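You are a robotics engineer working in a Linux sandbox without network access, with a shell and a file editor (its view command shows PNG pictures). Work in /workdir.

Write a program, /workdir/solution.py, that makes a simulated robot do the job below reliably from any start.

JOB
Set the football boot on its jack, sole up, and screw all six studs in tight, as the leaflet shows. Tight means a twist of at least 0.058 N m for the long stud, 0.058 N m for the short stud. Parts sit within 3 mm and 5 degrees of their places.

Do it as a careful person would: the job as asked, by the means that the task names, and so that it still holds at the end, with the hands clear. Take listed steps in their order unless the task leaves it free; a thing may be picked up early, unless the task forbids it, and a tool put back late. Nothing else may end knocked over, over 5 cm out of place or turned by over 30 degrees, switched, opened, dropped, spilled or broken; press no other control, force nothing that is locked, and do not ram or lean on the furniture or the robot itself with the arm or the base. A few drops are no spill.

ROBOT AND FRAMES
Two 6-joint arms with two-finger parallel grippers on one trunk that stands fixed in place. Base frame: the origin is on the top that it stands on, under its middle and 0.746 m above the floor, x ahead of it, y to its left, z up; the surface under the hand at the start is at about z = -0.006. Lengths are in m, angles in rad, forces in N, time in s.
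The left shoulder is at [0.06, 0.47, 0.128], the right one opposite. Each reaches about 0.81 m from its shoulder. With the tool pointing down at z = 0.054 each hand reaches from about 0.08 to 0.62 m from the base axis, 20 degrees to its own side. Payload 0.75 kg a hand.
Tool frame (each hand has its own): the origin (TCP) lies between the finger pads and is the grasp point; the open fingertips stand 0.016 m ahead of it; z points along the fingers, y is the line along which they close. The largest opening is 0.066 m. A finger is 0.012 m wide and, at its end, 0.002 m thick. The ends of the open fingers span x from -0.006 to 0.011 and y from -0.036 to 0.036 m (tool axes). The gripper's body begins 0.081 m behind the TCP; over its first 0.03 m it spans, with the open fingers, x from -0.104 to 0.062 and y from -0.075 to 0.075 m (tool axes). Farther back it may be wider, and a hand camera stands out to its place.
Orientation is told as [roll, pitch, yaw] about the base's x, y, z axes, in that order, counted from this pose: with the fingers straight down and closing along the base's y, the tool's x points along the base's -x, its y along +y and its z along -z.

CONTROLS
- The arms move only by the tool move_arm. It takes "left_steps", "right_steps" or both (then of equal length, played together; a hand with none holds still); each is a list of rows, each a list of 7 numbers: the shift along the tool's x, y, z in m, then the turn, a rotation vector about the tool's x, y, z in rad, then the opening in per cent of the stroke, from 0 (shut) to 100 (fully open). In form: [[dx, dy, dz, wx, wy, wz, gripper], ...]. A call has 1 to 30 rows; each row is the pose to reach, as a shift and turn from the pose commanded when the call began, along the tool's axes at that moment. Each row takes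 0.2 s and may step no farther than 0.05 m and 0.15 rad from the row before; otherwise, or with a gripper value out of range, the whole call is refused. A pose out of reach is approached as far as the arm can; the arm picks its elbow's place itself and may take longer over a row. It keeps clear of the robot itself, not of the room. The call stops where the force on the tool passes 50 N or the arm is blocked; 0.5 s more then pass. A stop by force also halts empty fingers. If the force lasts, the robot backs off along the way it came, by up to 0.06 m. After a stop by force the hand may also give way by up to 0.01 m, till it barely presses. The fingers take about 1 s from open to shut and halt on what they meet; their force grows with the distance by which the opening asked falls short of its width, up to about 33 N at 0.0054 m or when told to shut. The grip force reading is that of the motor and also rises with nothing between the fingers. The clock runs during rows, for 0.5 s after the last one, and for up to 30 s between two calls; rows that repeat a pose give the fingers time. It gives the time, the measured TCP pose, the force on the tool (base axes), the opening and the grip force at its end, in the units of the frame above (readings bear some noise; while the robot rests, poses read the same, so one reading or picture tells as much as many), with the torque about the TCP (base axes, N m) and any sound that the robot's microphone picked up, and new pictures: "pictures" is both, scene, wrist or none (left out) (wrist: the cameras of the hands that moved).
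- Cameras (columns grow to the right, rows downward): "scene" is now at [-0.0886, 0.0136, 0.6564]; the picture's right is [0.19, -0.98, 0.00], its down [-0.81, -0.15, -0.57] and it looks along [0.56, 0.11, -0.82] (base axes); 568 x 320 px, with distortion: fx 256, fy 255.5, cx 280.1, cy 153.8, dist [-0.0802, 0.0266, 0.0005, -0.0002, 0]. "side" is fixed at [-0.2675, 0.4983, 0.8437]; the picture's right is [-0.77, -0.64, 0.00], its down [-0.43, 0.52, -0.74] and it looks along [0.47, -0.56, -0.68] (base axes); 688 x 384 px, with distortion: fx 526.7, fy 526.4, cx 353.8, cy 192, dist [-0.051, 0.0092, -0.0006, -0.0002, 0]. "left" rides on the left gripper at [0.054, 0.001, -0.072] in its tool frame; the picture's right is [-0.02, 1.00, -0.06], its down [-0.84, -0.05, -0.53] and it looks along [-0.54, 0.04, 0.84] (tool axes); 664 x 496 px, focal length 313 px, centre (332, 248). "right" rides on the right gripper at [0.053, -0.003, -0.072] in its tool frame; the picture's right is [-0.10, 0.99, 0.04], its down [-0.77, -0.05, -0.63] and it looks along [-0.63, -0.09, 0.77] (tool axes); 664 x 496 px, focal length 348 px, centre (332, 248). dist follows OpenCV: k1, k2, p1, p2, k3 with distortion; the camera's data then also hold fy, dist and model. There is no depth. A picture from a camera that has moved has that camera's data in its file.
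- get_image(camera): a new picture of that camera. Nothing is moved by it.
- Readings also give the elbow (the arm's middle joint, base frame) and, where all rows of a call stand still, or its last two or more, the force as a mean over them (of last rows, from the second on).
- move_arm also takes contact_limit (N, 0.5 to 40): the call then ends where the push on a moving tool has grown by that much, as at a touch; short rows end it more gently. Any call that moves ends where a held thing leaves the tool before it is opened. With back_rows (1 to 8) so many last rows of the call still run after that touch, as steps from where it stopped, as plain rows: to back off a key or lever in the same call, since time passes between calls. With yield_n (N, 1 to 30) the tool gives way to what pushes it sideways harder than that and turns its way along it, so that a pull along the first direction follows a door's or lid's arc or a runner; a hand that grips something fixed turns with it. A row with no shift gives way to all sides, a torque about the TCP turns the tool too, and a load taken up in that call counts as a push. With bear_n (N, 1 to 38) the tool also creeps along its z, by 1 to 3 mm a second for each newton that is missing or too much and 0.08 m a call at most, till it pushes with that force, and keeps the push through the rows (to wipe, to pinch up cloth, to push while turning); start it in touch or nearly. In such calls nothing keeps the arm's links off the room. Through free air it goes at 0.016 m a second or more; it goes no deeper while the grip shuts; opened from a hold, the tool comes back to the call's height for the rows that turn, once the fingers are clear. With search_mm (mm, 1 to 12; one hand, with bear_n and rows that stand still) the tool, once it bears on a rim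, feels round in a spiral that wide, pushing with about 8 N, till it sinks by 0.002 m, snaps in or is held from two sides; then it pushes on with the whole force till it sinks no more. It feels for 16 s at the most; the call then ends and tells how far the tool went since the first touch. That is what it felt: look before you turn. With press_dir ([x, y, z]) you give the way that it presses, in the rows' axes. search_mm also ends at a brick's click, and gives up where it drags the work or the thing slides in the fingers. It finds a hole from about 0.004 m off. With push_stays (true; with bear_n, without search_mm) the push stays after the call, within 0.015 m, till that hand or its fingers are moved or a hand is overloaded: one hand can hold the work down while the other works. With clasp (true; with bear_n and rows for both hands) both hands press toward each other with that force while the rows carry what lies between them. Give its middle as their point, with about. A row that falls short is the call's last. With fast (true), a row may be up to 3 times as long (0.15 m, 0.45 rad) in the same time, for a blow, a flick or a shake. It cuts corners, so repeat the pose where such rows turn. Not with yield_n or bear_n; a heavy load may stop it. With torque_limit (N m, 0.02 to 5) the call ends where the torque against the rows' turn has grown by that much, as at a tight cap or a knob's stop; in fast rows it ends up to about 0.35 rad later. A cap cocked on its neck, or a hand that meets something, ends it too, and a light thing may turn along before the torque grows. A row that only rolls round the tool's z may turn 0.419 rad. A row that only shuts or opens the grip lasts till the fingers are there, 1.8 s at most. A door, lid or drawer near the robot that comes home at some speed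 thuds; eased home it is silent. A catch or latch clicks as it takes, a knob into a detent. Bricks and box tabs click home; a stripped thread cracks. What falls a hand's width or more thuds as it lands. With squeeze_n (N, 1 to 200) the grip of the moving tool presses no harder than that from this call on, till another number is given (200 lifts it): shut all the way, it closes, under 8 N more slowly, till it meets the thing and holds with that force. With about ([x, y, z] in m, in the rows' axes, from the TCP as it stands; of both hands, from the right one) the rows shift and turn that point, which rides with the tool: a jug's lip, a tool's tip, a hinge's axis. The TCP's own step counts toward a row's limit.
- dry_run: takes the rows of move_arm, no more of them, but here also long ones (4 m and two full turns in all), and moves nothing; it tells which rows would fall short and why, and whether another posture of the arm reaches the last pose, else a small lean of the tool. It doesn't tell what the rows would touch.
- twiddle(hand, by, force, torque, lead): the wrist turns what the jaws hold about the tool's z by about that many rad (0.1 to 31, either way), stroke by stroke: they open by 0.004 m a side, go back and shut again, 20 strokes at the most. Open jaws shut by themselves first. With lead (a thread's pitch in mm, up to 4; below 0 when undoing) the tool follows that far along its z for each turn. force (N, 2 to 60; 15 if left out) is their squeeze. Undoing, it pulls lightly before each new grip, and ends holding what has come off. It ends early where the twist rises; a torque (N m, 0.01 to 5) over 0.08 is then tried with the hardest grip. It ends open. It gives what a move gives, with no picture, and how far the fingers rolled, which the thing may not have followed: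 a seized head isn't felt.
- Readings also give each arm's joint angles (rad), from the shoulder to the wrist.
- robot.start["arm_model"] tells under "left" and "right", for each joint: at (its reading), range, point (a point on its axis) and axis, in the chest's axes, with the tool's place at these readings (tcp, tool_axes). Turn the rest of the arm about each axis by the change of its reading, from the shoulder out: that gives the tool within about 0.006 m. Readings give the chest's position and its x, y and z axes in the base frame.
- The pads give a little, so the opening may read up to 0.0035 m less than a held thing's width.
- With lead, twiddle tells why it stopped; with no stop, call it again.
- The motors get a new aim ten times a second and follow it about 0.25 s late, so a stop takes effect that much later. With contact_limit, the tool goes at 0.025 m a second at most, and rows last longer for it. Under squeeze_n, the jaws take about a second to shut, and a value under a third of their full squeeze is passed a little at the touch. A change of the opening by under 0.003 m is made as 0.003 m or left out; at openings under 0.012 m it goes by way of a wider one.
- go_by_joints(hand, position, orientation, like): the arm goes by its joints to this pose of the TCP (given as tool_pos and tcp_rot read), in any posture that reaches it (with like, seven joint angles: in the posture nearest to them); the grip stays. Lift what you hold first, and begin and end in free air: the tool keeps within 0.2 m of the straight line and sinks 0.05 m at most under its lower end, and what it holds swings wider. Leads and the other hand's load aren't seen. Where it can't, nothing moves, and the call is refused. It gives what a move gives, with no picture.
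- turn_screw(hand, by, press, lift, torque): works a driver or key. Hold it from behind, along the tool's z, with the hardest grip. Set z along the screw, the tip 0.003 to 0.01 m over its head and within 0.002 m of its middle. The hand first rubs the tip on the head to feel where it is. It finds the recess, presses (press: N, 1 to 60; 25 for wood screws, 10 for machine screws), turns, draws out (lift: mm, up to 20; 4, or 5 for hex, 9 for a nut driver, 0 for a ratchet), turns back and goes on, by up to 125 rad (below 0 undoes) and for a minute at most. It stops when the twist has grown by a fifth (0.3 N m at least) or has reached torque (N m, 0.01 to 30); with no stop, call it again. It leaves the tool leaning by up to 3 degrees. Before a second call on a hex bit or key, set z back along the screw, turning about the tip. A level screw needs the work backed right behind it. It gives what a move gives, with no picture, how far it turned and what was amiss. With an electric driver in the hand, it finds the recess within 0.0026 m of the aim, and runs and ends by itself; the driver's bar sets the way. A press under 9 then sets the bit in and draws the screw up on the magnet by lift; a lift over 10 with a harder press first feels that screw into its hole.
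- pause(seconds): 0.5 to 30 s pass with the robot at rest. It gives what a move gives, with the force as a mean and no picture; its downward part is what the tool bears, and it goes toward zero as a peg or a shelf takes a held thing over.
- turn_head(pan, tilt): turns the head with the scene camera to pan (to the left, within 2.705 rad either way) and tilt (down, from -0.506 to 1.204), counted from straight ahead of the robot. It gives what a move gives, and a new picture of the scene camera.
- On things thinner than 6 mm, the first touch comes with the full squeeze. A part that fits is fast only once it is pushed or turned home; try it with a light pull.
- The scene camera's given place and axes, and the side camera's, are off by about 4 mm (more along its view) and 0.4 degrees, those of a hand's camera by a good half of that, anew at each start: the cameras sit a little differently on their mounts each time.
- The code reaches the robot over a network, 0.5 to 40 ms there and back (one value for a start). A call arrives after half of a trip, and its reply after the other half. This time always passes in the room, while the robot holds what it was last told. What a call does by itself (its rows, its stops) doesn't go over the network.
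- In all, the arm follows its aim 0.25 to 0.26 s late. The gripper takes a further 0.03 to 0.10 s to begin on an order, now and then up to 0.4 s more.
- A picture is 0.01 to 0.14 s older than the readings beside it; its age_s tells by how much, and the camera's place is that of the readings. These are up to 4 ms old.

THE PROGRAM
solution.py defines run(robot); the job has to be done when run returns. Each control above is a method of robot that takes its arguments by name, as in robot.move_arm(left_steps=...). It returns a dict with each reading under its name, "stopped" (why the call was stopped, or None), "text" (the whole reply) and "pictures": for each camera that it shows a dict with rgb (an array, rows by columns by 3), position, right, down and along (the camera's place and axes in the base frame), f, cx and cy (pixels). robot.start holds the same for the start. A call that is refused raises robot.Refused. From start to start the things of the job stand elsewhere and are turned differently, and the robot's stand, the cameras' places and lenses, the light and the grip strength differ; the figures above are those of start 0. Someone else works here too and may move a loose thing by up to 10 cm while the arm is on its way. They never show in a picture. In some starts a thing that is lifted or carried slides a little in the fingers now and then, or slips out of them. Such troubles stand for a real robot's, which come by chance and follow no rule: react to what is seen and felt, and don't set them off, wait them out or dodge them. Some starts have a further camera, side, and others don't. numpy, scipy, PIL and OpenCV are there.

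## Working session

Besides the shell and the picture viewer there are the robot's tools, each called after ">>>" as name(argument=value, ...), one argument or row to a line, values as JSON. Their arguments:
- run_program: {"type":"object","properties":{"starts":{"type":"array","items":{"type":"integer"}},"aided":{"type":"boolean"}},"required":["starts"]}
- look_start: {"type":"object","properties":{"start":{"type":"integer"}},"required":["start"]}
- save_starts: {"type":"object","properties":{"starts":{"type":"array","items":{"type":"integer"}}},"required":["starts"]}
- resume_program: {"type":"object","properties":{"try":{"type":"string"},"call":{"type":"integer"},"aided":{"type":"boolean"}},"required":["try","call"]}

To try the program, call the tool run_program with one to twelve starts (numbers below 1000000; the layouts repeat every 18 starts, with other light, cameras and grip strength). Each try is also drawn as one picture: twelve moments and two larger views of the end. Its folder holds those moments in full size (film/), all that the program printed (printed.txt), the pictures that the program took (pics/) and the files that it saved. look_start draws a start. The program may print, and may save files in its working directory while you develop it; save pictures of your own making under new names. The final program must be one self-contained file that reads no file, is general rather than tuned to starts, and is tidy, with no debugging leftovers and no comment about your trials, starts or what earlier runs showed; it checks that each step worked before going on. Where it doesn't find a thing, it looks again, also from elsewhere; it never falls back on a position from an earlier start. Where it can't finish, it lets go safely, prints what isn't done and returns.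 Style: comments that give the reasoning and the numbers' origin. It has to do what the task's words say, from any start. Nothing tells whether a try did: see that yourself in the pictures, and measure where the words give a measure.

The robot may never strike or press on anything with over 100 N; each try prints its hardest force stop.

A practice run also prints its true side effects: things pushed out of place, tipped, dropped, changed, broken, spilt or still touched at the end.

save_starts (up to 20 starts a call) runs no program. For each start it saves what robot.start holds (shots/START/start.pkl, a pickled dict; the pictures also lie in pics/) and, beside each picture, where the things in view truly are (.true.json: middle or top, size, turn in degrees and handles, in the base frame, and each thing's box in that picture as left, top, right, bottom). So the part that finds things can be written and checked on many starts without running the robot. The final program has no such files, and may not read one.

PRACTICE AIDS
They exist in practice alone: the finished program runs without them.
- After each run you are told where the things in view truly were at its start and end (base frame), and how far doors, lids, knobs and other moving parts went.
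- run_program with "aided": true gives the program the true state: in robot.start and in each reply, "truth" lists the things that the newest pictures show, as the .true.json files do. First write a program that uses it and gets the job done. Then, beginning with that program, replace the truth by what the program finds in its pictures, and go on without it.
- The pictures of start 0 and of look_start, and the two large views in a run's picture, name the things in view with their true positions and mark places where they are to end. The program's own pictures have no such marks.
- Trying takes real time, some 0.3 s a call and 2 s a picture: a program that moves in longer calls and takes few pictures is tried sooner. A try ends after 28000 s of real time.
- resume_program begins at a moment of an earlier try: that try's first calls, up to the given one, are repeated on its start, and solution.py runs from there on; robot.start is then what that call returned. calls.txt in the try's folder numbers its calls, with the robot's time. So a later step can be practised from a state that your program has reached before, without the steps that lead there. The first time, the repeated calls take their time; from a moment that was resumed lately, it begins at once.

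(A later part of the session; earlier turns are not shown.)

>>> run_program(
  starts=[264,265,266,267,268,269,270,271,272,273,274,275],
)

```text
start 264: the program ran to its end; ended at 1446 s after 891 calls; force stops 0; side effects: none; picture: runs/071_start264/film.png
truly, at the start (base frame, m): football boot middle [0.208, 0.14, 0.034], turned -138.0 degrees; long stud middle [0.213, -0.081, 0.002], turned 7.0 degrees; long stud middle [0.369, -0.038, 0.002], turned 11.0 degrees; short stud middle [0.281, -0.045, 0.011], turned -5.0 degrees; short stud middle [0.271, 0.007, 0.011], turned 115.0 degrees; short stud middle [0.38, -0.176, 0.002], turned -93.0 degrees; short stud middle [0.188, -0.14, 0.002], turned -96.0 degrees; leaflet middle [0.529, 0.081, 0.127], turned -71.0 degrees
truly, at the end (base frame, m): football boot middle [0.263, -0.014, 0.064], turned -82.0 degrees; long stud middle [0.276, 0.051, 0.11], turned 96.0 degrees; long stud middle [0.243, 0.046, 0.109], turned -169.0 degrees; short stud middle [0.287, -0.027, 0.107], turned -53.0 degrees; short stud middle [0.25, -0.076, 0.107], turned 112.0 degrees; short stud middle [0.29, -0.071, 0.107], turned -102.0 degrees; short stud middle [0.248, -0.032, 0.107], turned 157.0 degrees
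Done: the boot sits on its jack and all six studs are tight.

start 265: the program ran to its end; ended at 1386 s after 863 calls; force stops 0; side effects: none; picture: runs/071_start265/film.png
truly, at the start (base frame, m): football boot middle [0.363, 0.158, 0.034], turned -167.0 degrees; long stud middle [0.28, 0.068, 0.002], turned -93.0 degrees; long stud middle [0.175, 0.052, 0.002], turned -126.0 degrees; short stud middle [0.333, -0.101, 0.002], turned 142.0 degrees; short stud middle [0.117, -0.195, 0.002], turned -161.0 degrees; short stud middle [0.396, -0.045, 0.002], turned -58.0 degrees; short stud middle [0.388, 0.037, 0.002], turned -30.0 degrees; leaflet middle [0.537, -0.117, 0.128], turned -99.0 degrees
truly, at the end (base frame, m): football boot middle [0.254, -0.033, 0.065], turned -106.0 degrees; long stud middle [0.259, 0.031, 0.11], turned 23.0 degrees; long stud middle [0.291, 0.022, 0.11], turned -3.0 degrees; short stud middle [0.218, -0.084, 0.108], turned 179.0 degrees; short stud middle [0.256, -0.095, 0.108], turned -63.0 degrees; short stud middle [0.233, -0.043, 0.108], turned 129.0 degrees; short stud middle [0.271, -0.054, 0.108], turned 9.0 degrees
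Done: the boot sits on its jack and all six studs are tight.

start 266: the program ran to its end; ended at 1505 s after 884 calls; force stops 0; side effects: none; picture: runs/071_start266/film.png
truly, at the start (base frame, m): football boot middle [0.236, 0.244, 0.035], turned 175.0 degrees; long stud middle [0.315, -0.022, 0.003], turned 5.0 degrees; long stud middle [0.193, -0.117, 0.003], turned 5.0 degrees; short stud middle [0.254, -0.109, 0.003], turned -33.0 degrees; short stud middle [0.373, -0.169, 0.003], turned -127.0 degrees; short stud middle [0.175, -0.012, 0.003], turned -146.0 degrees; short stud middle [0.267, 0.114, 0.005], turned -62.0 degrees; leaflet middle [0.524, -0.055, 0.128], turned -95.0 degrees
truly, at the end (base frame, m): football boot middle [0.239, -0.001, 0.066], turned -97.0 degrees; long stud middle [0.234, 0.065, 0.113], turned 38.0 degrees; long stud middle [0.267, 0.061, 0.113], turned -111.0 degrees; short stud middle [0.209, -0.058, 0.11], turned 141.0 degrees; short stud middle [0.218, -0.014, 0.11], turned 161.0 degrees; short stud middle [0.259, -0.019, 0.11], turned 71.0 degrees; short stud middle [0.25, -0.063, 0.11], turned -133.0 degrees
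Done: the boot sits on its jack and all six studs are tight.

start 267: the program ran to its end; ended at 1432 s after 880 calls; force stops 0; side effects: none; picture: runs/071_start267/film.png
truly, at the start (base frame, m): football boot middle [0.155, 0.234, 0.038], turned -175.0 degrees; long stud middle [0.184, -0.168, 0.006], turned -51.0 degrees; long stud middle [0.414, -0.069, 0.006], turned 37.0 degrees; short stud middle [0.228, -0.29, 0.006], turned 100.0 degrees; short stud middle [0.269, 0.0, 0.016], turned -180.0 degrees; short stud middle [0.336, 0.09, 0.006], turned -157.0 degrees; short stud middle [0.221, -0.112, 0.006], turned 48.0 degrees; leaflet middle [0.532, 0.055, 0.131], turned -84.0 degrees
truly, at the end (base frame, m): football boot middle [0.247, 0.025, 0.069], turned -83.0 degrees; long stud middle [0.226, 0.086, 0.115], turned 96.0 degrees; long stud middle [0.26, 0.091, 0.115], turned 68.0 degrees; short stud middle [0.274, -0.033, 0.112], turned -137.0 degrees; short stud middle [0.271, 0.012, 0.113], turned -67.0 degrees; short stud middle [0.231, 0.007, 0.113], turned 111.0 degrees; short stud middle [0.233, -0.038, 0.112], turned -133.0 degrees
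Done: the boot sits on its jack and all six studs are tight.

start 268: the program ran to its end; ended at 1285 s after 808 calls; force stops 0; side effects: none; picture: runs/071_start268/film.png
truly, at the start (base frame, m): football boot middle [0.265, 0.266, 0.036], turned -132.0 degrees; long stud middle [0.223, 0.044, 0.005], turned -34.0 degrees; long stud middle [0.171, -0.087, 0.005], turned 53.0 degrees; short stud middle [0.434, -0.137, 0.005], turned -119.0 degrees; short stud middle [0.276, 0.085, 0.014], turned 164.0 degrees; short stud middle [0.421, 0.127, 0.005], turned -69.0 degrees; short stud middle [0.33, -0.224, 0.005], turned 38.0 degrees; leaflet middle [0.605, 0.098, 0.13], turned -87.0 degrees
truly, at the end (base frame, m): football boot middle [0.291, 0.079, 0.066], turned -88.0 degrees; long stud middle [0.309, 0.142, 0.111], turned -21.0 degrees; long stud middle [0.276, 0.141, 0.111], turned 14.0 degrees; short stud middle [0.312, 0.021, 0.108], turned -142.0 degrees; short stud middle [0.313, 0.065, 0.109], turned 3.0 degrees; short stud middle [0.274, 0.063, 0.109], turned 175.0 degrees; short stud middle [0.272, 0.02, 0.108], turned 129.0 degrees
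Done: the boot sits on its jack and all six studs are tight.

start 269: the program ran to its end; ended at 1397 s after 874 calls; force stops 0; side effects: none; picture: runs/071_start269/film.png
truly, at the start (base frame, m): football boot middle [0.173, 0.209, 0.033], turned -134.0 degrees; long stud middle [0.094, -0.102, 0.001], turned 89.0 degrees; long stud middle [0.127, -0.245, 0.001], turned -179.0 degrees; short stud middle [0.372, 0.034, 0.001], turned 112.0 degrees; short stud middle [0.091, -0.159, 0.001], turned -101.0 degrees; short stud middle [0.163, 0.009, 0.001], turned 109.0 degrees; short stud middle [0.161, -0.268, 0.001], turned -127.0 degrees
truly, at the end (base frame, m): football boot middle [0.243, 0.015, 0.064], turned -100.0 degrees; long stud middle [0.24, 0.081, 0.11], turned -14.0 degrees; long stud middle [0.274, 0.075, 0.11], turned 114.0 degrees; short stud middle [0.251, -0.047, 0.108], turned -36.0 degrees; short stud middle [0.211, -0.041, 0.107], turned 2.0 degrees; short stud middle [0.262, -0.004, 0.108], turned 167.0 degrees; short stud middle [0.222, 0.003, 0.108], turned -54.0 degrees
Done: the boot sits on its jack and all six studs are tight.

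start 270: the program ran to its end; ended at 1515 s after 976 calls; force stops 0; side effects: none; picture: runs/071_start270/film.png
truly, at the start (base frame, m): football boot middle [0.278, 0.18, 0.034], turned -162.0 degrees; long stud middle [0.246, -0.271, 0.002], turned -180.0 degrees; long stud middle [0.353, -0.266, 0.002], turned 103.0 degrees; short stud middle [0.303, 0.022, 0.011], turned 146.0 degrees; short stud middle [0.208, -0.091, 0.002], turned 4.0 degrees; short stud middle [0.258, -0.304, 0.002], turned -148.0 degrees; short stud middle [0.328, -0.309, 0.002], turned -128.0 degrees; leaflet middle [0.494, -0.037, 0.127], turned -77.0 degrees
truly, at the end (base frame, m): football boot middle [0.263, -0.015, 0.065], turned -78.0 degrees; long stud middle [0.237, 0.045, 0.112], turned -84.0 degrees; long stud middle [0.271, 0.052, 0.112], turned -89.0 degrees; short stud middle [0.249, -0.034, 0.109], turned -70.0 degrees; short stud middle [0.255, -0.079, 0.109], turned 108.0 degrees; short stud middle [0.289, -0.026, 0.109], turned -58.0 degrees; short stud middle [0.295, -0.07, 0.109], turned 48.0 degrees
Done: the boot sits on its jack and all six studs are tight.

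start 271: the program ran to its end; ended at 1539 s after 889 calls; force stops 1, the hardest at 50 N; side effects: none; picture: runs/071_start271/film.png
truly, at the start (base frame, m): football boot middle [0.365, 0.205, 0.028], turned 166.0 degrees; long stud middle [0.23, -0.145, -0.003], turned 159.0 degrees; long stud middle [0.444, 0.109, -0.003], turned 175.0 degrees; short stud middle [0.306, 0.016, 0.007], turned 74.0 degrees; short stud middle [0.21, -0.217, -0.003], turned 19.0 degrees; short stud middle [0.223, -0.004, -0.003], turned -59.0 degrees; short stud middle [0.475, 0.043, -0.003], turned 160.0 degrees; leaflet middle [0.605, 0.038, 0.123], turned -91.0 degrees
truly, at the end (base frame, m): football boot middle [0.327, 0.041, 0.058], turned -91.0 degrees; long stud middle [0.317, 0.102, 0.102], turned -142.0 degrees; long stud middle [0.349, 0.101, 0.102], turned 72.0 degrees; short stud middle [0.31, 0.027, 0.099], turned -105.0 degrees; short stud middle [0.344, -0.017, 0.099], turned -53.0 degrees; short stud middle [0.348, 0.026, 0.099], turned 65.0 degrees; short stud middle [0.305, -0.016, 0.099], turned -173.0 degrees
Done: the boot sits on its jack and all six studs are tight.

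start 272: the program ran to its end; ended at 1365 s after 832 calls; force stops 0; side effects: none; picture: runs/071_start272/film.png
truly, at the start (base frame, m): football boot middle [0.244, 0.239, 0.035], turned 150.0 degrees; long stud middle [0.143, 0.042, 0.003], turned 59.0 degrees; long stud middle [0.261, -0.28, 0.003], turned 76.0 degrees; short stud middle [0.107, -0.066, 0.003], turned -162.0 degrees; short stud middle [0.322, -0.028, 0.003], turned 168.0 degrees; short stud middle [0.294, -0.166, 0.003], turned 3.0 degrees; short stud middle [0.144, -0.25, 0.003], turned 143.0 degrees; leaflet middle [0.486, -0.096, 0.128], turned -107.0 degrees
truly, at the end (base frame, m): football boot middle [0.246, 0.004, 0.065], turned -105.0 degrees; long stud middle [0.282, 0.059, 0.11], turned 108.0 degrees; long stud middle [0.25, 0.067, 0.11], turned -125.0 degrees; short stud middle [0.225, -0.007, 0.108], turned -151.0 degrees; short stud middle [0.21, -0.048, 0.107], turned -3.0 degrees; short stud middle [0.263, -0.017, 0.108], turned -23.0 degrees; short stud middle [0.249, -0.058, 0.107], turned -19.0 degrees
Done: the boot sits on its jack and all six studs are tight.

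start 273: the program ran to its end; ended at 1313 s after 824 calls; force stops 0; side effects: none; picture: runs/071_start273/film.png
truly, at the start (base frame, m): football boot middle [0.241, 0.068, 0.035], turned -172.0 degrees; long stud middle [0.208, -0.017, 0.004], turned 18.0 degrees; long stud middle [0.294, -0.23, 0.004], turned 125.0 degrees; short stud middle [0.348, -0.079, 0.004], turned -94.0 degrees; short stud middle [0.35, -0.211, 0.004], turned -153.0 degrees; short stud middle [0.343, -0.126, 0.004], turned -113.0 degrees; short stud middle [0.125, -0.242, 0.004], turned 139.0 degrees; leaflet middle [0.551, -0.174, 0.129], turned -99.0 degrees
truly, at the end (base frame, m): football boot middle [0.262, -0.094, 0.065], turned -106.0 degrees; long stud middle [0.299, -0.04, 0.11], turned 60.0 degrees; long stud middle [0.267, -0.031, 0.11], turned -85.0 degrees; short stud middle [0.226, -0.145, 0.107], turned -98.0 degrees; short stud middle [0.279, -0.115, 0.107], turned 68.0 degrees; short stud middle [0.241, -0.104, 0.107], turned -95.0 degrees; short stud middle [0.264, -0.155, 0.107], turned 55.0 degrees; leaflet middle [0.551, -0.174, 0.129], turned -99.0 degrees
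Done: the boot sits on its jack and all six studs are tight.

start 274: the program ran to its end; ended at 1202 s after 803 calls; force stops 0; side effects: none; picture: runs/071_start274/film.png
truly, at the start (base frame, m): football boot middle [0.157, 0.244, 0.038], turned -111.0 degrees; long stud middle [0.294, 0.053, 0.004], turned 81.0 degrees; long stud middle [0.34, -0.04, 0.004], turned -82.0 degrees; short stud middle [0.153, 0.032, 0.004], turned 70.0 degrees; short stud middle [0.384, -0.156, 0.004], turned -48.0 degrees; short stud middle [0.298, 0.141, 0.004], turned -5.0 degrees; short stud middle [0.253, -0.081, 0.004], turned -77.0 degrees; leaflet middle [0.503, 0.044, 0.129], turned -76.0 degrees
truly, at the end (base frame, m): football boot middle [0.227, 0.027, 0.069], turned -83.0 degrees; long stud middle [0.206, 0.09, 0.117], turned 95.0 degrees; long stud middle [0.24, 0.095, 0.117], turned 17.0 degrees; short stud middle [0.252, 0.014, 0.114], turned 81.0 degrees; short stud middle [0.254, -0.032, 0.114], turned 40.0 degrees; short stud middle [0.211, 0.009, 0.114], turned -118.0 degrees; short stud middle [0.213, -0.037, 0.114], turned 27.0 degrees
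Done: the boot sits on its jack and all six studs are tight.

start 275: the program ran to its end; ended at 1444 s after 917 calls; force stops 0; side effects: none; picture: runs/071_start275/film.png
truly, at the start (base frame, m): football boot middle [0.266, 0.287, 0.04], turned -173.0 degrees; long stud middle [0.381, 0.026, 0.007], turned 169.0 degrees; long stud middle [0.19, 0.123, 0.017], turned 52.0 degrees; short stud middle [0.126, -0.032, 0.007], turned 146.0 degrees; short stud middle [0.265, 0.103, 0.017], turned 157.0 degrees; short stud middle [0.16, -0.157, 0.007], turned -97.0 degrees; short stud middle [0.208, 0.093, 0.017], turned -9.0 degrees
truly, at the end (base frame, m): football boot middle [0.221, 0.074, 0.072], turned -83.0 degrees; long stud middle [0.2, 0.137, 0.119], turned 104.0 degrees; long stud middle [0.235, 0.142, 0.119], turned 15.0 degrees; short stud middle [0.207, 0.01, 0.116], turned -139.0 degrees; short stud middle [0.205, 0.056, 0.117], turned -127.0 degrees; short stud middle [0.248, 0.015, 0.116], turned 25.0 degrees; short stud middle [0.246, 0.061, 0.117], turned 108.0 degrees
Done: the boot sits on its jack and all six studs are tight.
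```

```bash
cd /workdir && ls runs/071_start271 runs/071_start271/film && grep -n -i -E "force|stop" runs/071_start271/calls.txt | head; head -3 runs/071_start271/calls.txt | cut -c1-200; cat dev/m.py
```

```text
runs/071_start271:
calls.txt
film
film.png
pics
printed.txt
solution.py

runs/071_start271/film:
00_0s.png
01_42s.png
02_93s.png
03_160s.png
04_239s.png
05_378s.png
06_529s.png
07_731s.png
08_950s.png
09_1173s.png
10_1371s.png
11_1539s.png
1 3.0 s move_arm
2 6.1 s move_arm
3 7.2 s turn_head
#!/usr/bin/env python3
# montage: m.py out cols scale files...
import sys,cv2,numpy as np,os
out,cols,sc=sys.argv[1],int(sys.argv[2]),float(sys.argv[3])
ims=[]
for f in sys.argv[4:]:
    crop=None
    if '@' in f: f,c=f.split('@'); crop=[int(x) for x in c.split(',')]
    im=cv2.imread(f)
    if crop: im=im[crop[1]:crop[3],crop[0]:crop[2]]
    im=cv2.resize(im,None,fx=sc,fy=sc,interpolation=cv2.INTER_AREA if sc<1 else cv2.INTER_CUBIC)
    cv2.putText(im,os.path.basename(f)[:-4],(4,14),0,0.5,(0,255,255),1)
    ims.append(im)
h=max(i.shape[0] for i in ims); w=max(i.shape[1] for i in ims)
rows=(len(ims)+cols-1)//cols
M=np.zeros((rows*h,cols*w,3),np.uint8)
for k,i in enumerate(ims): M[k//cols*h:k//cols*h+i.shape[0],k%cols*w:k%cols*w+i.shape[1]]=i
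cv2.imwrite(out,M)
```

View /workdir/runs/071_start271/film.png

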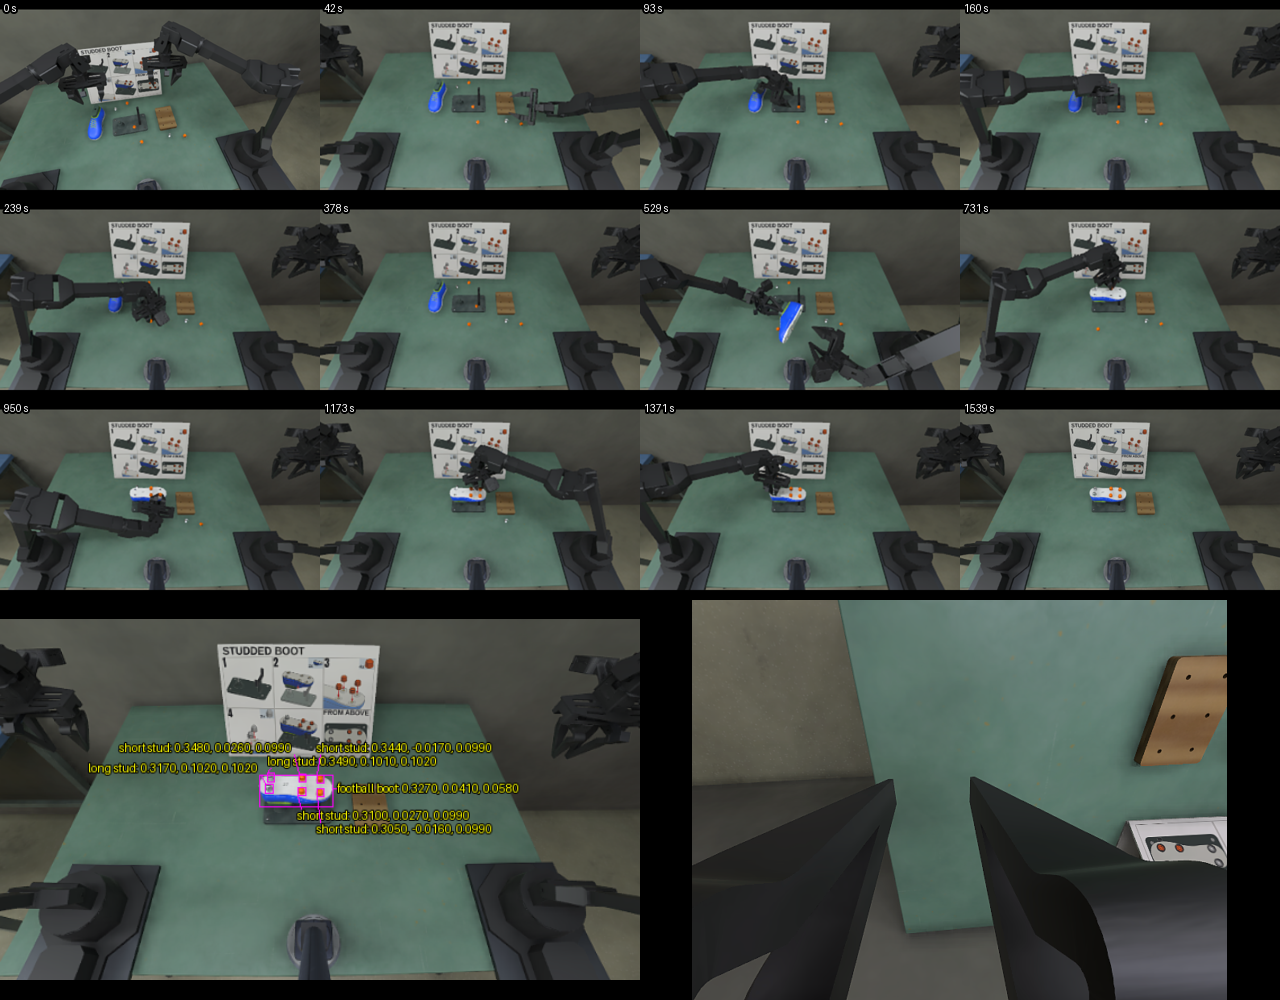

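```bash
cd /workdir && rm -f dev/v.png; fs=""; for s in $(seq 264 275); do f=$(ls runs/071_start$s/pics/*.png | grep -E "left|right" | tail -1); cp $f /tmp/s$s.png; fs="$fs /tmp/s$s.png@132,20,532,340"; echo -n "$s:$(ls runs/071_start$s/pics/*.png | wc -l) "; done; python3 dev/m.py dev/v.png 4 0.8 $fs
```

```text
(no output)
```

View /workdir/dev/v.png

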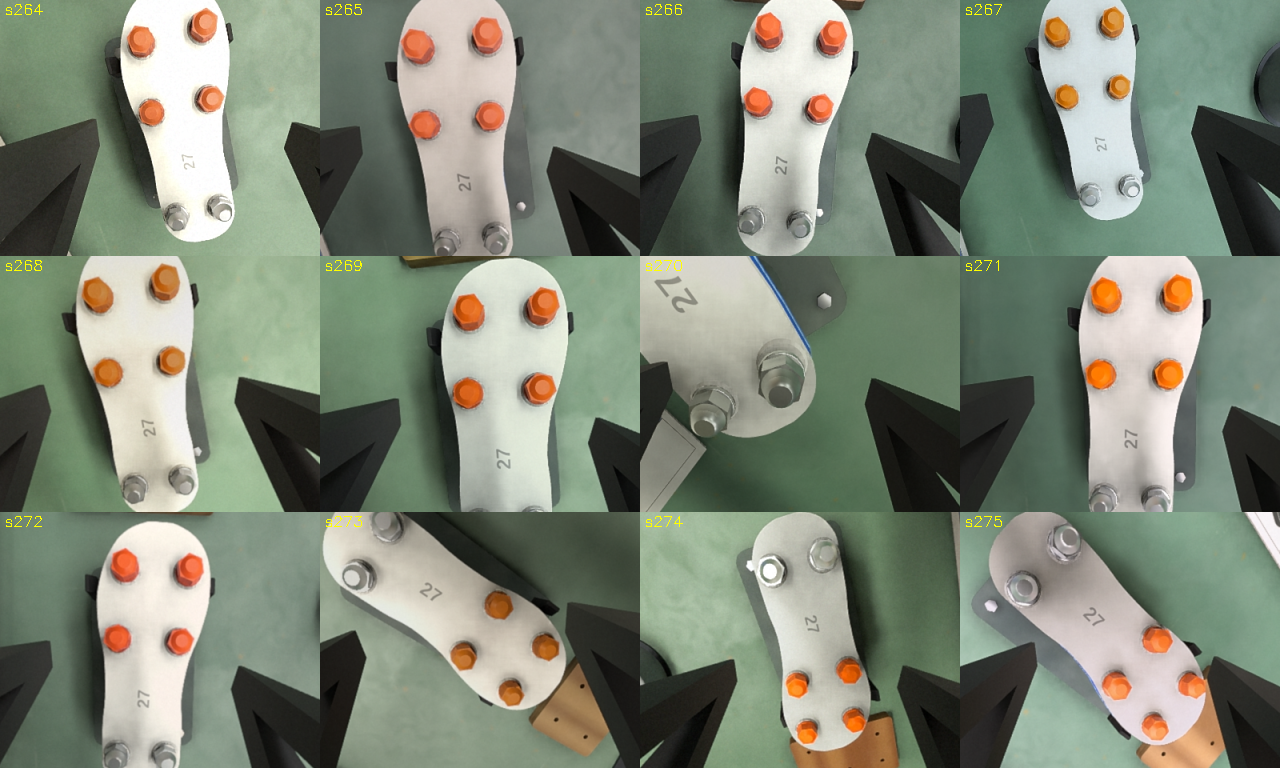

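```bash
cd /workdir && python3 - <<'E'
import re
for s in range(264,276):
    L=[l.split() for l in open(f'runs/071_start{s}/calls.txt')]
    # compress: number of moves between pictures
    out=[];n=0
    for l in L:
        if l[3]=='move_arm': n+=1
        else:
            out.append((f'{n}' if n else '')+{'get_image':'.','turn_head':'H','pause':'P'}.get(l[3],l[3])); n=0
    print(s,''.join(out))
E
ls runs/071_start271/pics | grep png | tr '\n' ' ' | sed 's/.png//g'
```

```text
264 2H1.2.2.1.2.1.3.2.1.2.1.2.1.1.3.1.2.1.1.2.1.4.19.4.14.3.15.2.14.3.2.8.2H1.1.8.2.6.3.1.3.3.2.8.5.9.1.112.1.5.9.6.7.1.82.1.2.6.5.8.1.58.1.3.7.7.10.1.82.1.2.6.5.8.1.66.1.4.10.9.3.2.6.2.2.8.10.1.56.1.1.
265 2H1.1.1.2.1.2.3.2.1.2.1.2.3.2.2.2.2.1.3.12.4.12.3.17.3.14.1.2.8.1.9.1.1.2.3.2.7.8.6.1.108.1.4.6.9.7.1.79.1.3.6.5.6.1.100.1.3.7.5.8.1.90.1.3.5.6.7.1.63.1.2.5.7.10.1.64.1.1.
266 2H1.2.2.1.2.2.2.1.1.2.2.2.1.2.1.1.3.3.1.2.1.12.3.13.2.2.3.11.3.17.9.2.14.1.1.9.2.7.2.1.3.3.3.6.9.2.2.9.8.1.113.1.4.7.9.8.1.96.1.2.6.5.7.1.68.1.3.6.9.6.1.61.1.2.8.9.6.1.63.1.4.11.6.7.1.59.1.1.
267 2H1.2.1.2.2.2.2.1.2.1.1.2.3.1.1.2.2.1.2.1.1.9.3.13.3.13.3.12.3.12.3.2.10.2.6.2.1.3.4.3.6.9.6.1.106.1.4.10.6.8.1.59.1.4.10.9.7.1.75.1.4.5.9.8.1.101.1.4.8.9.7.1.75.1.3.10.5.8.1.66.1.1.
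268 2H1.1.2.2.1.2.3.2.1.2.1.1.1.3.2.3.1.1.5.11.3.14.3.13.2.14.1.2.8.2.6.2.1.3.5.2.5.9.8.1.100.1.4.6.5.7.1.64.1.6.6.5.7.1.73.1.4.6.9.10.1.84.1.3.10.5.8.1.55.1.4.6.7.10.1.60.1.1.
269 2H1.1.3.1.2.2.2.2.2.1.1.2.3.1.1.1.1.1.5.12.2.12.3.12.2.1.7.1.7.1.1.6.1.1.3.3.10.9.8.1.106.1.3.6.5.8.1.81.1.2.11.8.7.1.71.1.3.14.3.7.9.6.1.100.1.3.7.6.8.1.67.1.3.10.7.7.1.74.1.1.
270 2H1.2.2.1.1.1.2.1.2.2.2.2.3.1.1.1.1.1.3.2.4.1.1.1H1.1.1.1.2.1.1.1.1.2.12.3.15.1.2.8.1.7.1.1.2.3.2.7.9.9.1.115.1.4.7.9.9.1.104.1.3.6.5.6.1.99.1.4.11.3.5.9.3.3.8.8.1.93.1.3.10.5.7.1.82.1.3.7.6.7.1.87.1.1.
271 2H1.2.1.2.1.1.2.1.1.1.2.2.1.1.2.2.1.2.2.1.1.1.1H1.1.1.1.2.1.1.1.2.3.17.13.1.17.9.1.1.1.1H1.2.1.1.2.1.1.2.3.3.12.2.1.10.2.6.2.1.4.4.2.6.9.6.1.92.1.2.7.9.6.1.74.1.2.7.8.9.1.76.1.5.6.9.8.1.79.1.2.6.6.7.1.68.1.2.5.9.9.1.63.1.1.
272 2H1.2.1.1.2.3.3.1.2.2.1.2.2.1.1.2.2.1.3.10.2.16.4.13.2.1.10.2.7.2.1.4.3.3.7.7.6.1.96.1.3.10.6.7.1.61.1.1.1.20.1.2.5.5.7.1.79.1.4.7.6.7.1.81.1.4.8.9.8.1.68.1.3.6.9.10.1.68.1.1.
273 2H1.2.2.1.2.2.3.2.2.1.2.1.3.1.1.1.1.1.2.11.2.15.2.13.4.15.2.2.7.2.7.2.1.2.3.2.8.6.8.1.76.1.3.10.9.7.1.81.1.3.5.6.7.1.76.1.2.12.2.10.5.6.1.66.1.3.6.7.6.1.66.1.3.7.5.6.1.86.1.1.
274 2H1.2.1.1.1.2.2.2.1.2.1.1.1.2.1.2.1.1.4.13.4.16.1.1.6.1.7.1.1.3.5.4.11.9.7.1.96.1.4.6.6.7.1.78.1.5.5.5.8.1.84.1.4.7.7.9.1.75.1.5.10.5.7.1.56.1.4.10.9.7.1.74.1.1.
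275 2H1.1.2.1.2.2.2.2.2.2.2.1.1.2.2.1.1.1.2.12.2.15.3.15.2.12H1.1.1.1.3.1.1.1.1.3.14.3.1.7.2.9.2.1.3.5.4.5.8.5.6.1.87.1.3.10.9.7.1.74.1.3.11.5.3.2.6.9.1.82.1.2.3H1.1.1.1.3.1.1.2.2.3.6.9.9.1.61.1.5.6.5.8.1.70.1.4.9.9.9.1.74.1.1.
000_left 000_right 000_scene 000_side 004_scene 006_right 010_right 012_right 016_right 019_right 022_right 026_left 029_left 031_left 034_left 038_left 042_left 045_left 048_left 052_right 057_left 059_left 063_right 067_left 070_left 072_left 075_left 077_scene 079_left 081_left 084_left 086_left 090_right 092_right 094_right 096_right 100_right 105_left 125_left 141_right 143_right 163_left 174_left 177_left 179_left 181_left 183_scene 185_left 188_left 190_left 192_left 195_right 198_right 200_right 203_right 207_left 212_left 225_left 229_left 231_left 243_right 246_right 253_right 257_right 259_right 264_right 270_left 273_left 280_left 291_left 298_left 300_left 396_left 398_left 401_left 410_left 420_left 427_left 429_left 507_left 509_left 512_left 520_left 529_left 540_left 542_left 621_left 623_left 629_right 636_right 647_right 656_right 658_right 739_right 742_right 745_right 752_right 759_right 767_left 769_left 840_left 842_left 845_left 851_left 861_left 871_left 873_left 939_left 941_left 943_left 
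```

```bash
cd /workdir && cat src/90_run.py && sed -n 1,60p src/00_head.py
```

```text
# ------------------------------------------------------------------ the job

def clear_jack(shop):
    """Lay out the studs that the boot would cover, or that lie awkwardly."""
    find_missing(shop)
    settled = []
    for _ in range(20):
        stud = next((stud for stud in shop.studs if stud not in settled), None)
        if stud is None:
            break
        if is_handy(shop, stud) or not move_stud(shop, stud):
            settled.append(stud)
    # One that a second search does not turn up may be hidden by the boot itself.
    if len(shop.studs) < len(KINDS) and not shop.setbacks:
        raise Trouble("a stud is not to be seen")


def take_stock(shop):
    """After a mishap: fingers that meet have lost their load; a stud still held is laid down."""
    for arm in shop.arms:
        if not arm.opening and arm.grip(0) < 0.003:
            arm.grip(ASTRIDE)
            shop.in_hand = None
        if shop.in_hand and arm.held is not None:
            lay_down(shop, arm)


def keep_trying(shop, step, *arguments, tries=8):
    for count in range(tries):
        shop.setbacks = count
        try:
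            take_stock(shop)
            return step(shop, *arguments)
        except (Trouble, shop.robot.Refused) as trouble:
            note("TROUBLE", trouble)
            reason = trouble
    raise Trouble(reason)


def work(shop):
    if not shop.seated:
        keep_trying(shop, clear_jack)
        checkpoint(shop, "cleared")
        keep_trying(shop, mount_boot, tries=12)
    for kind in KINDS[sum(stud.tight for stud in shop.studs):]:
        checkpoint(shop, "next stud")
        keep_trying(shop, fit_stud, kind)
    keep_trying(shop, square_boot)


def withdraw(shop, arm):
    """Set down on the table what the hand may still hold, and take it out of the way."""
    if arm.held is not None:
        solids, balls = Solids(shop.things()), np.vstack([hand_balls(OPEN), arm.load])
        height = shop.bench.table + np.max(balls[:, 2] + balls[:, 3]) + MM
        rows = grid(np.arange(0.1, 0.45, 0.04), np.arange(-0.5, 0.5, 0.04), range(6)).reshape(-1, 3)
        choice = cheapest((length(tool - arm.tool) + arm.effort([tool, raised(tool, 0.05)], solids, balls),
                           tool) for tool in flat_poses(rows, height) @ pose(rot_y(math.pi)))
        if choice is None:
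            raise Trouble("there is no free place on the table")
        arm.travel(raised(choice[0], 0.05))
        arm.line(choice[0], 0.005, free=False)
        arm.grip(OPEN)
        arm.line(raised(arm.tool, 0.08))
    arm.park()


def run(robot):
    shop = Workshop(robot)
    try:
        survey(shop, keep_trying(shop, Workshop.get_bearings, tries=3))
        checkpoint(shop, "surveyed")
        work(shop)
        print("Done: the boot sits on its jack and all six studs are tight.")
    except Trouble as trouble:
        print(f"Not done, because {trouble}: the boot is {'' if shop.seated else 'not '}on its jack, "
              f"and {len(KINDS) - sum(stud.tight for stud in shop.studs)} studs are not tight.")
    shop.in_hand = None     # it need no longer be laid where it is easy to fetch
    for arm in sorted(shop.arms, key=lambda arm: arm.held is not None):
        try:
            keep_trying(shop, withdraw, arm, tries=3)
        except Trouble as trouble:
            print(f"The {arm.side} hand is not clear, because {trouble}.")
"""Set the football boot on its jack, sole up, and screw its six studs in tight."""

import functools
import itertools
import math
from operator import itemgetter

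import cv2
import numpy as np
from scipy import ndimage
from scipy.linalg import block_diag
from scipy.optimize import least_squares
from scipy.spatial.transform import Rotation

MM = 0.001
UP = np.array([0.0, 0.0, 1.0])
LEVEL = np.eye(3)[:2]
RANDOM = np.random.default_rng(0)


class Trouble(Exception):
    """A step did not work; the message says which."""
```

```bash
cd /workdir && rm -f dev/v.png; P=runs/071_start271/pics; python3 dev/m.py dev/v.png 4 0.48 $P/105_left.png $P/125_left.png $P/141_right.png $P/143_right.png $P/163_left.png $P/174_left.png $P/177_left.png $P/179_left.png $P/207_left.png $P/212_left.png $P/225_left.png $P/229_left.png
```

```text
(no output)
```

View /workdir/dev/v.png

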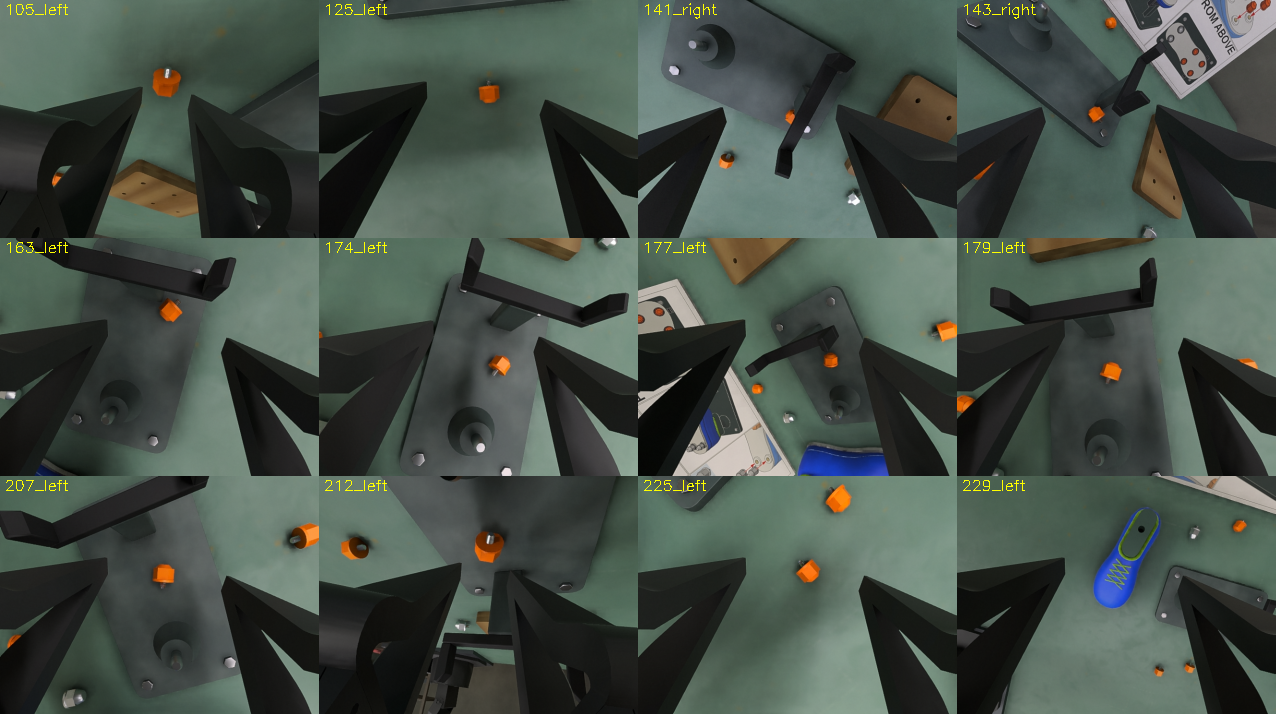

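```bash
cd /workdir && grep -n "get_image\|turn_head" runs/071_start271/calls.txt | awk '{printf "%s ", $1}' | sed 's/[0-9]*://g' | cut -c1-600; echo; sed -n 128,172p runs/071_start271/calls.txt | awk '{printf "%s:%s%s ", $1,$2,($4=="move_arm"?"":"*")}'; cat > solution.py <<'E'
def run(robot):
    print(robot.start.get("stopped"), str(robot.start.get("text"))[:200])
E
```

```text
3 5 8 10 13 15 17 20 22 24 26 29 32 34 36 39 42 44 47 50 52 54 56 58 60 62 64 66 69 71 73 75 78 82 100 114 116 134 144 146 148 150 152 154 157 159 161 164 166 168 171 175 179 192 195 197 208 211 218 221 223 228 233 236 243 253 260 262 355 357 360 368 378 385 387 462 464 467 475 484 494 496 573 575 581 588 598 607 609 689 691 694 701 708 716 718 787 789 792 798 808 818 820 884 886 888 

128:347.5 129:350.9 130:352.8 131:359.5 132:361.4 133:362.9 134:362.9* 135:378.2 136:379.2 137:384.1 138:385.6 139:386.6 140:389.9 141:392.6 142:394.4 143:395.4 144:395.4* 145:401.6 146:401.6* 147:407.2 148:407.2* 149:412.7 150:412.7* 151:419.5 152:420.5* 153:422.9 154:422.9* 155:425.9 156:426.8 157:426.8* 158:430.3 159:430.3* 160:434.5 161:434.5* 162:438.5 163:441.5 164:441.5* 165:445.2 166:445.2* 167:448.2 168:448.3* 169:450.7 170:451.6 171:451.6* 172:454.9 
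```

>>> resume_program(
  try="071_start271",
  call=215,
)

```text
start 271: the program ran to its end; ended at 548 s after 0 calls; force stops 1, the hardest at 50 N; side effects: boot is still touched; picture: runs/072_start271/film.png
truly, at the start (base frame, m): football boot middle [0.365, 0.205, 0.028], turned 166.0 degrees; long stud middle [0.23, -0.145, -0.003], turned 159.0 degrees; long stud middle [0.444, 0.109, -0.003], turned 175.0 degrees; short stud middle [0.306, 0.016, 0.007], turned 74.0 degrees; short stud middle [0.21, -0.217, -0.003], turned 19.0 degrees; short stud middle [0.223, -0.004, -0.003], turned -59.0 degrees; short stud middle [0.475, 0.043, -0.003], turned 160.0 degrees; leaflet middle [0.605, 0.038, 0.123], turned -91.0 degrees
truly, at the end (base frame, m): football boot middle [0.169, 0.042, 0.135], turned 154.0 degrees; long stud middle [0.23, -0.145, -0.003], turned 159.0 degrees; long stud middle [0.444, 0.109, -0.003], turned 175.0 degrees; short stud middle [0.189, 0.087, -0.003], turned 90.0 degrees; short stud middle [0.21, -0.217, -0.003], turned 19.0 degrees; short stud middle [0.214, 0.036, -0.003], turned -180.0 degrees; short stud middle [0.475, 0.043, -0.003], turned 160.0 degrees; leaflet middle [0.605, 0.038, 0.123], turned -91.0 degrees
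None time_s: 547.5
left_tool_pos: [0.2173, 0.0688, 0.1373]
left_tcp_rot: [-1.566, -0.012, -0.422]
left_wrist_force: [-2.2, 0.4, -4.6]
left_wrist_torque: [-0.1, -0.03, -0.02]
left_width: 0.0659
left_grip_fo
```

>>> resume_program(
  try="071_start271",
  call=113,
)

```text
start 271: the program ran to its end; ended at 303 s after 0 calls; force stops 1, the hardest at 50 N; side effects: none; picture: runs/073_start271/film.png
truly, at the start (base frame, m): football boot middle [0.365, 0.205, 0.028], turned 166.0 degrees; long stud middle [0.23, -0.145, -0.003], turned 159.0 degrees; long stud middle [0.444, 0.109, -0.003], turned 175.0 degrees; short stud middle [0.306, 0.016, 0.007], turned 74.0 degrees; short stud middle [0.21, -0.217, -0.003], turned 19.0 degrees; short stud middle [0.223, -0.004, -0.003], turned -59.0 degrees; short stud middle [0.475, 0.043, -0.003], turned 160.0 degrees; leaflet middle [0.605, 0.038, 0.123], turned -91.0 degrees
truly, at the end (base frame, m): football boot middle [0.365, 0.205, 0.028], turned 166.0 degrees; long stud middle [0.23, -0.145, -0.003], turned 159.0 degrees; long stud middle [0.444, 0.109, -0.003], turned 175.0 degrees; short stud middle [0.304, -0.014, 0.007], turned 71.0 degrees; short stud middle [0.21, -0.217, -0.003], turned 19.0 degrees; short stud middle [0.214, 0.036, -0.003], turned -180.0 degrees; short stud middle [0.475, 0.043, -0.003], turned 160.0 degrees; leaflet middle [0.605, 0.038, 0.123], turned -91.0 degrees
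None time_s: 302.6
left_tool_pos: [0.2972, 0.4602, 0.2666]
left_tcp_rot: [-0.053, -0.009, -0.056]
left_wrist_force: [0.1, -0.5, 1.5]
left_wrist_torque: [0.02, 0.09, -0.04]
left_width: 0.0655
left_grip_forc
```

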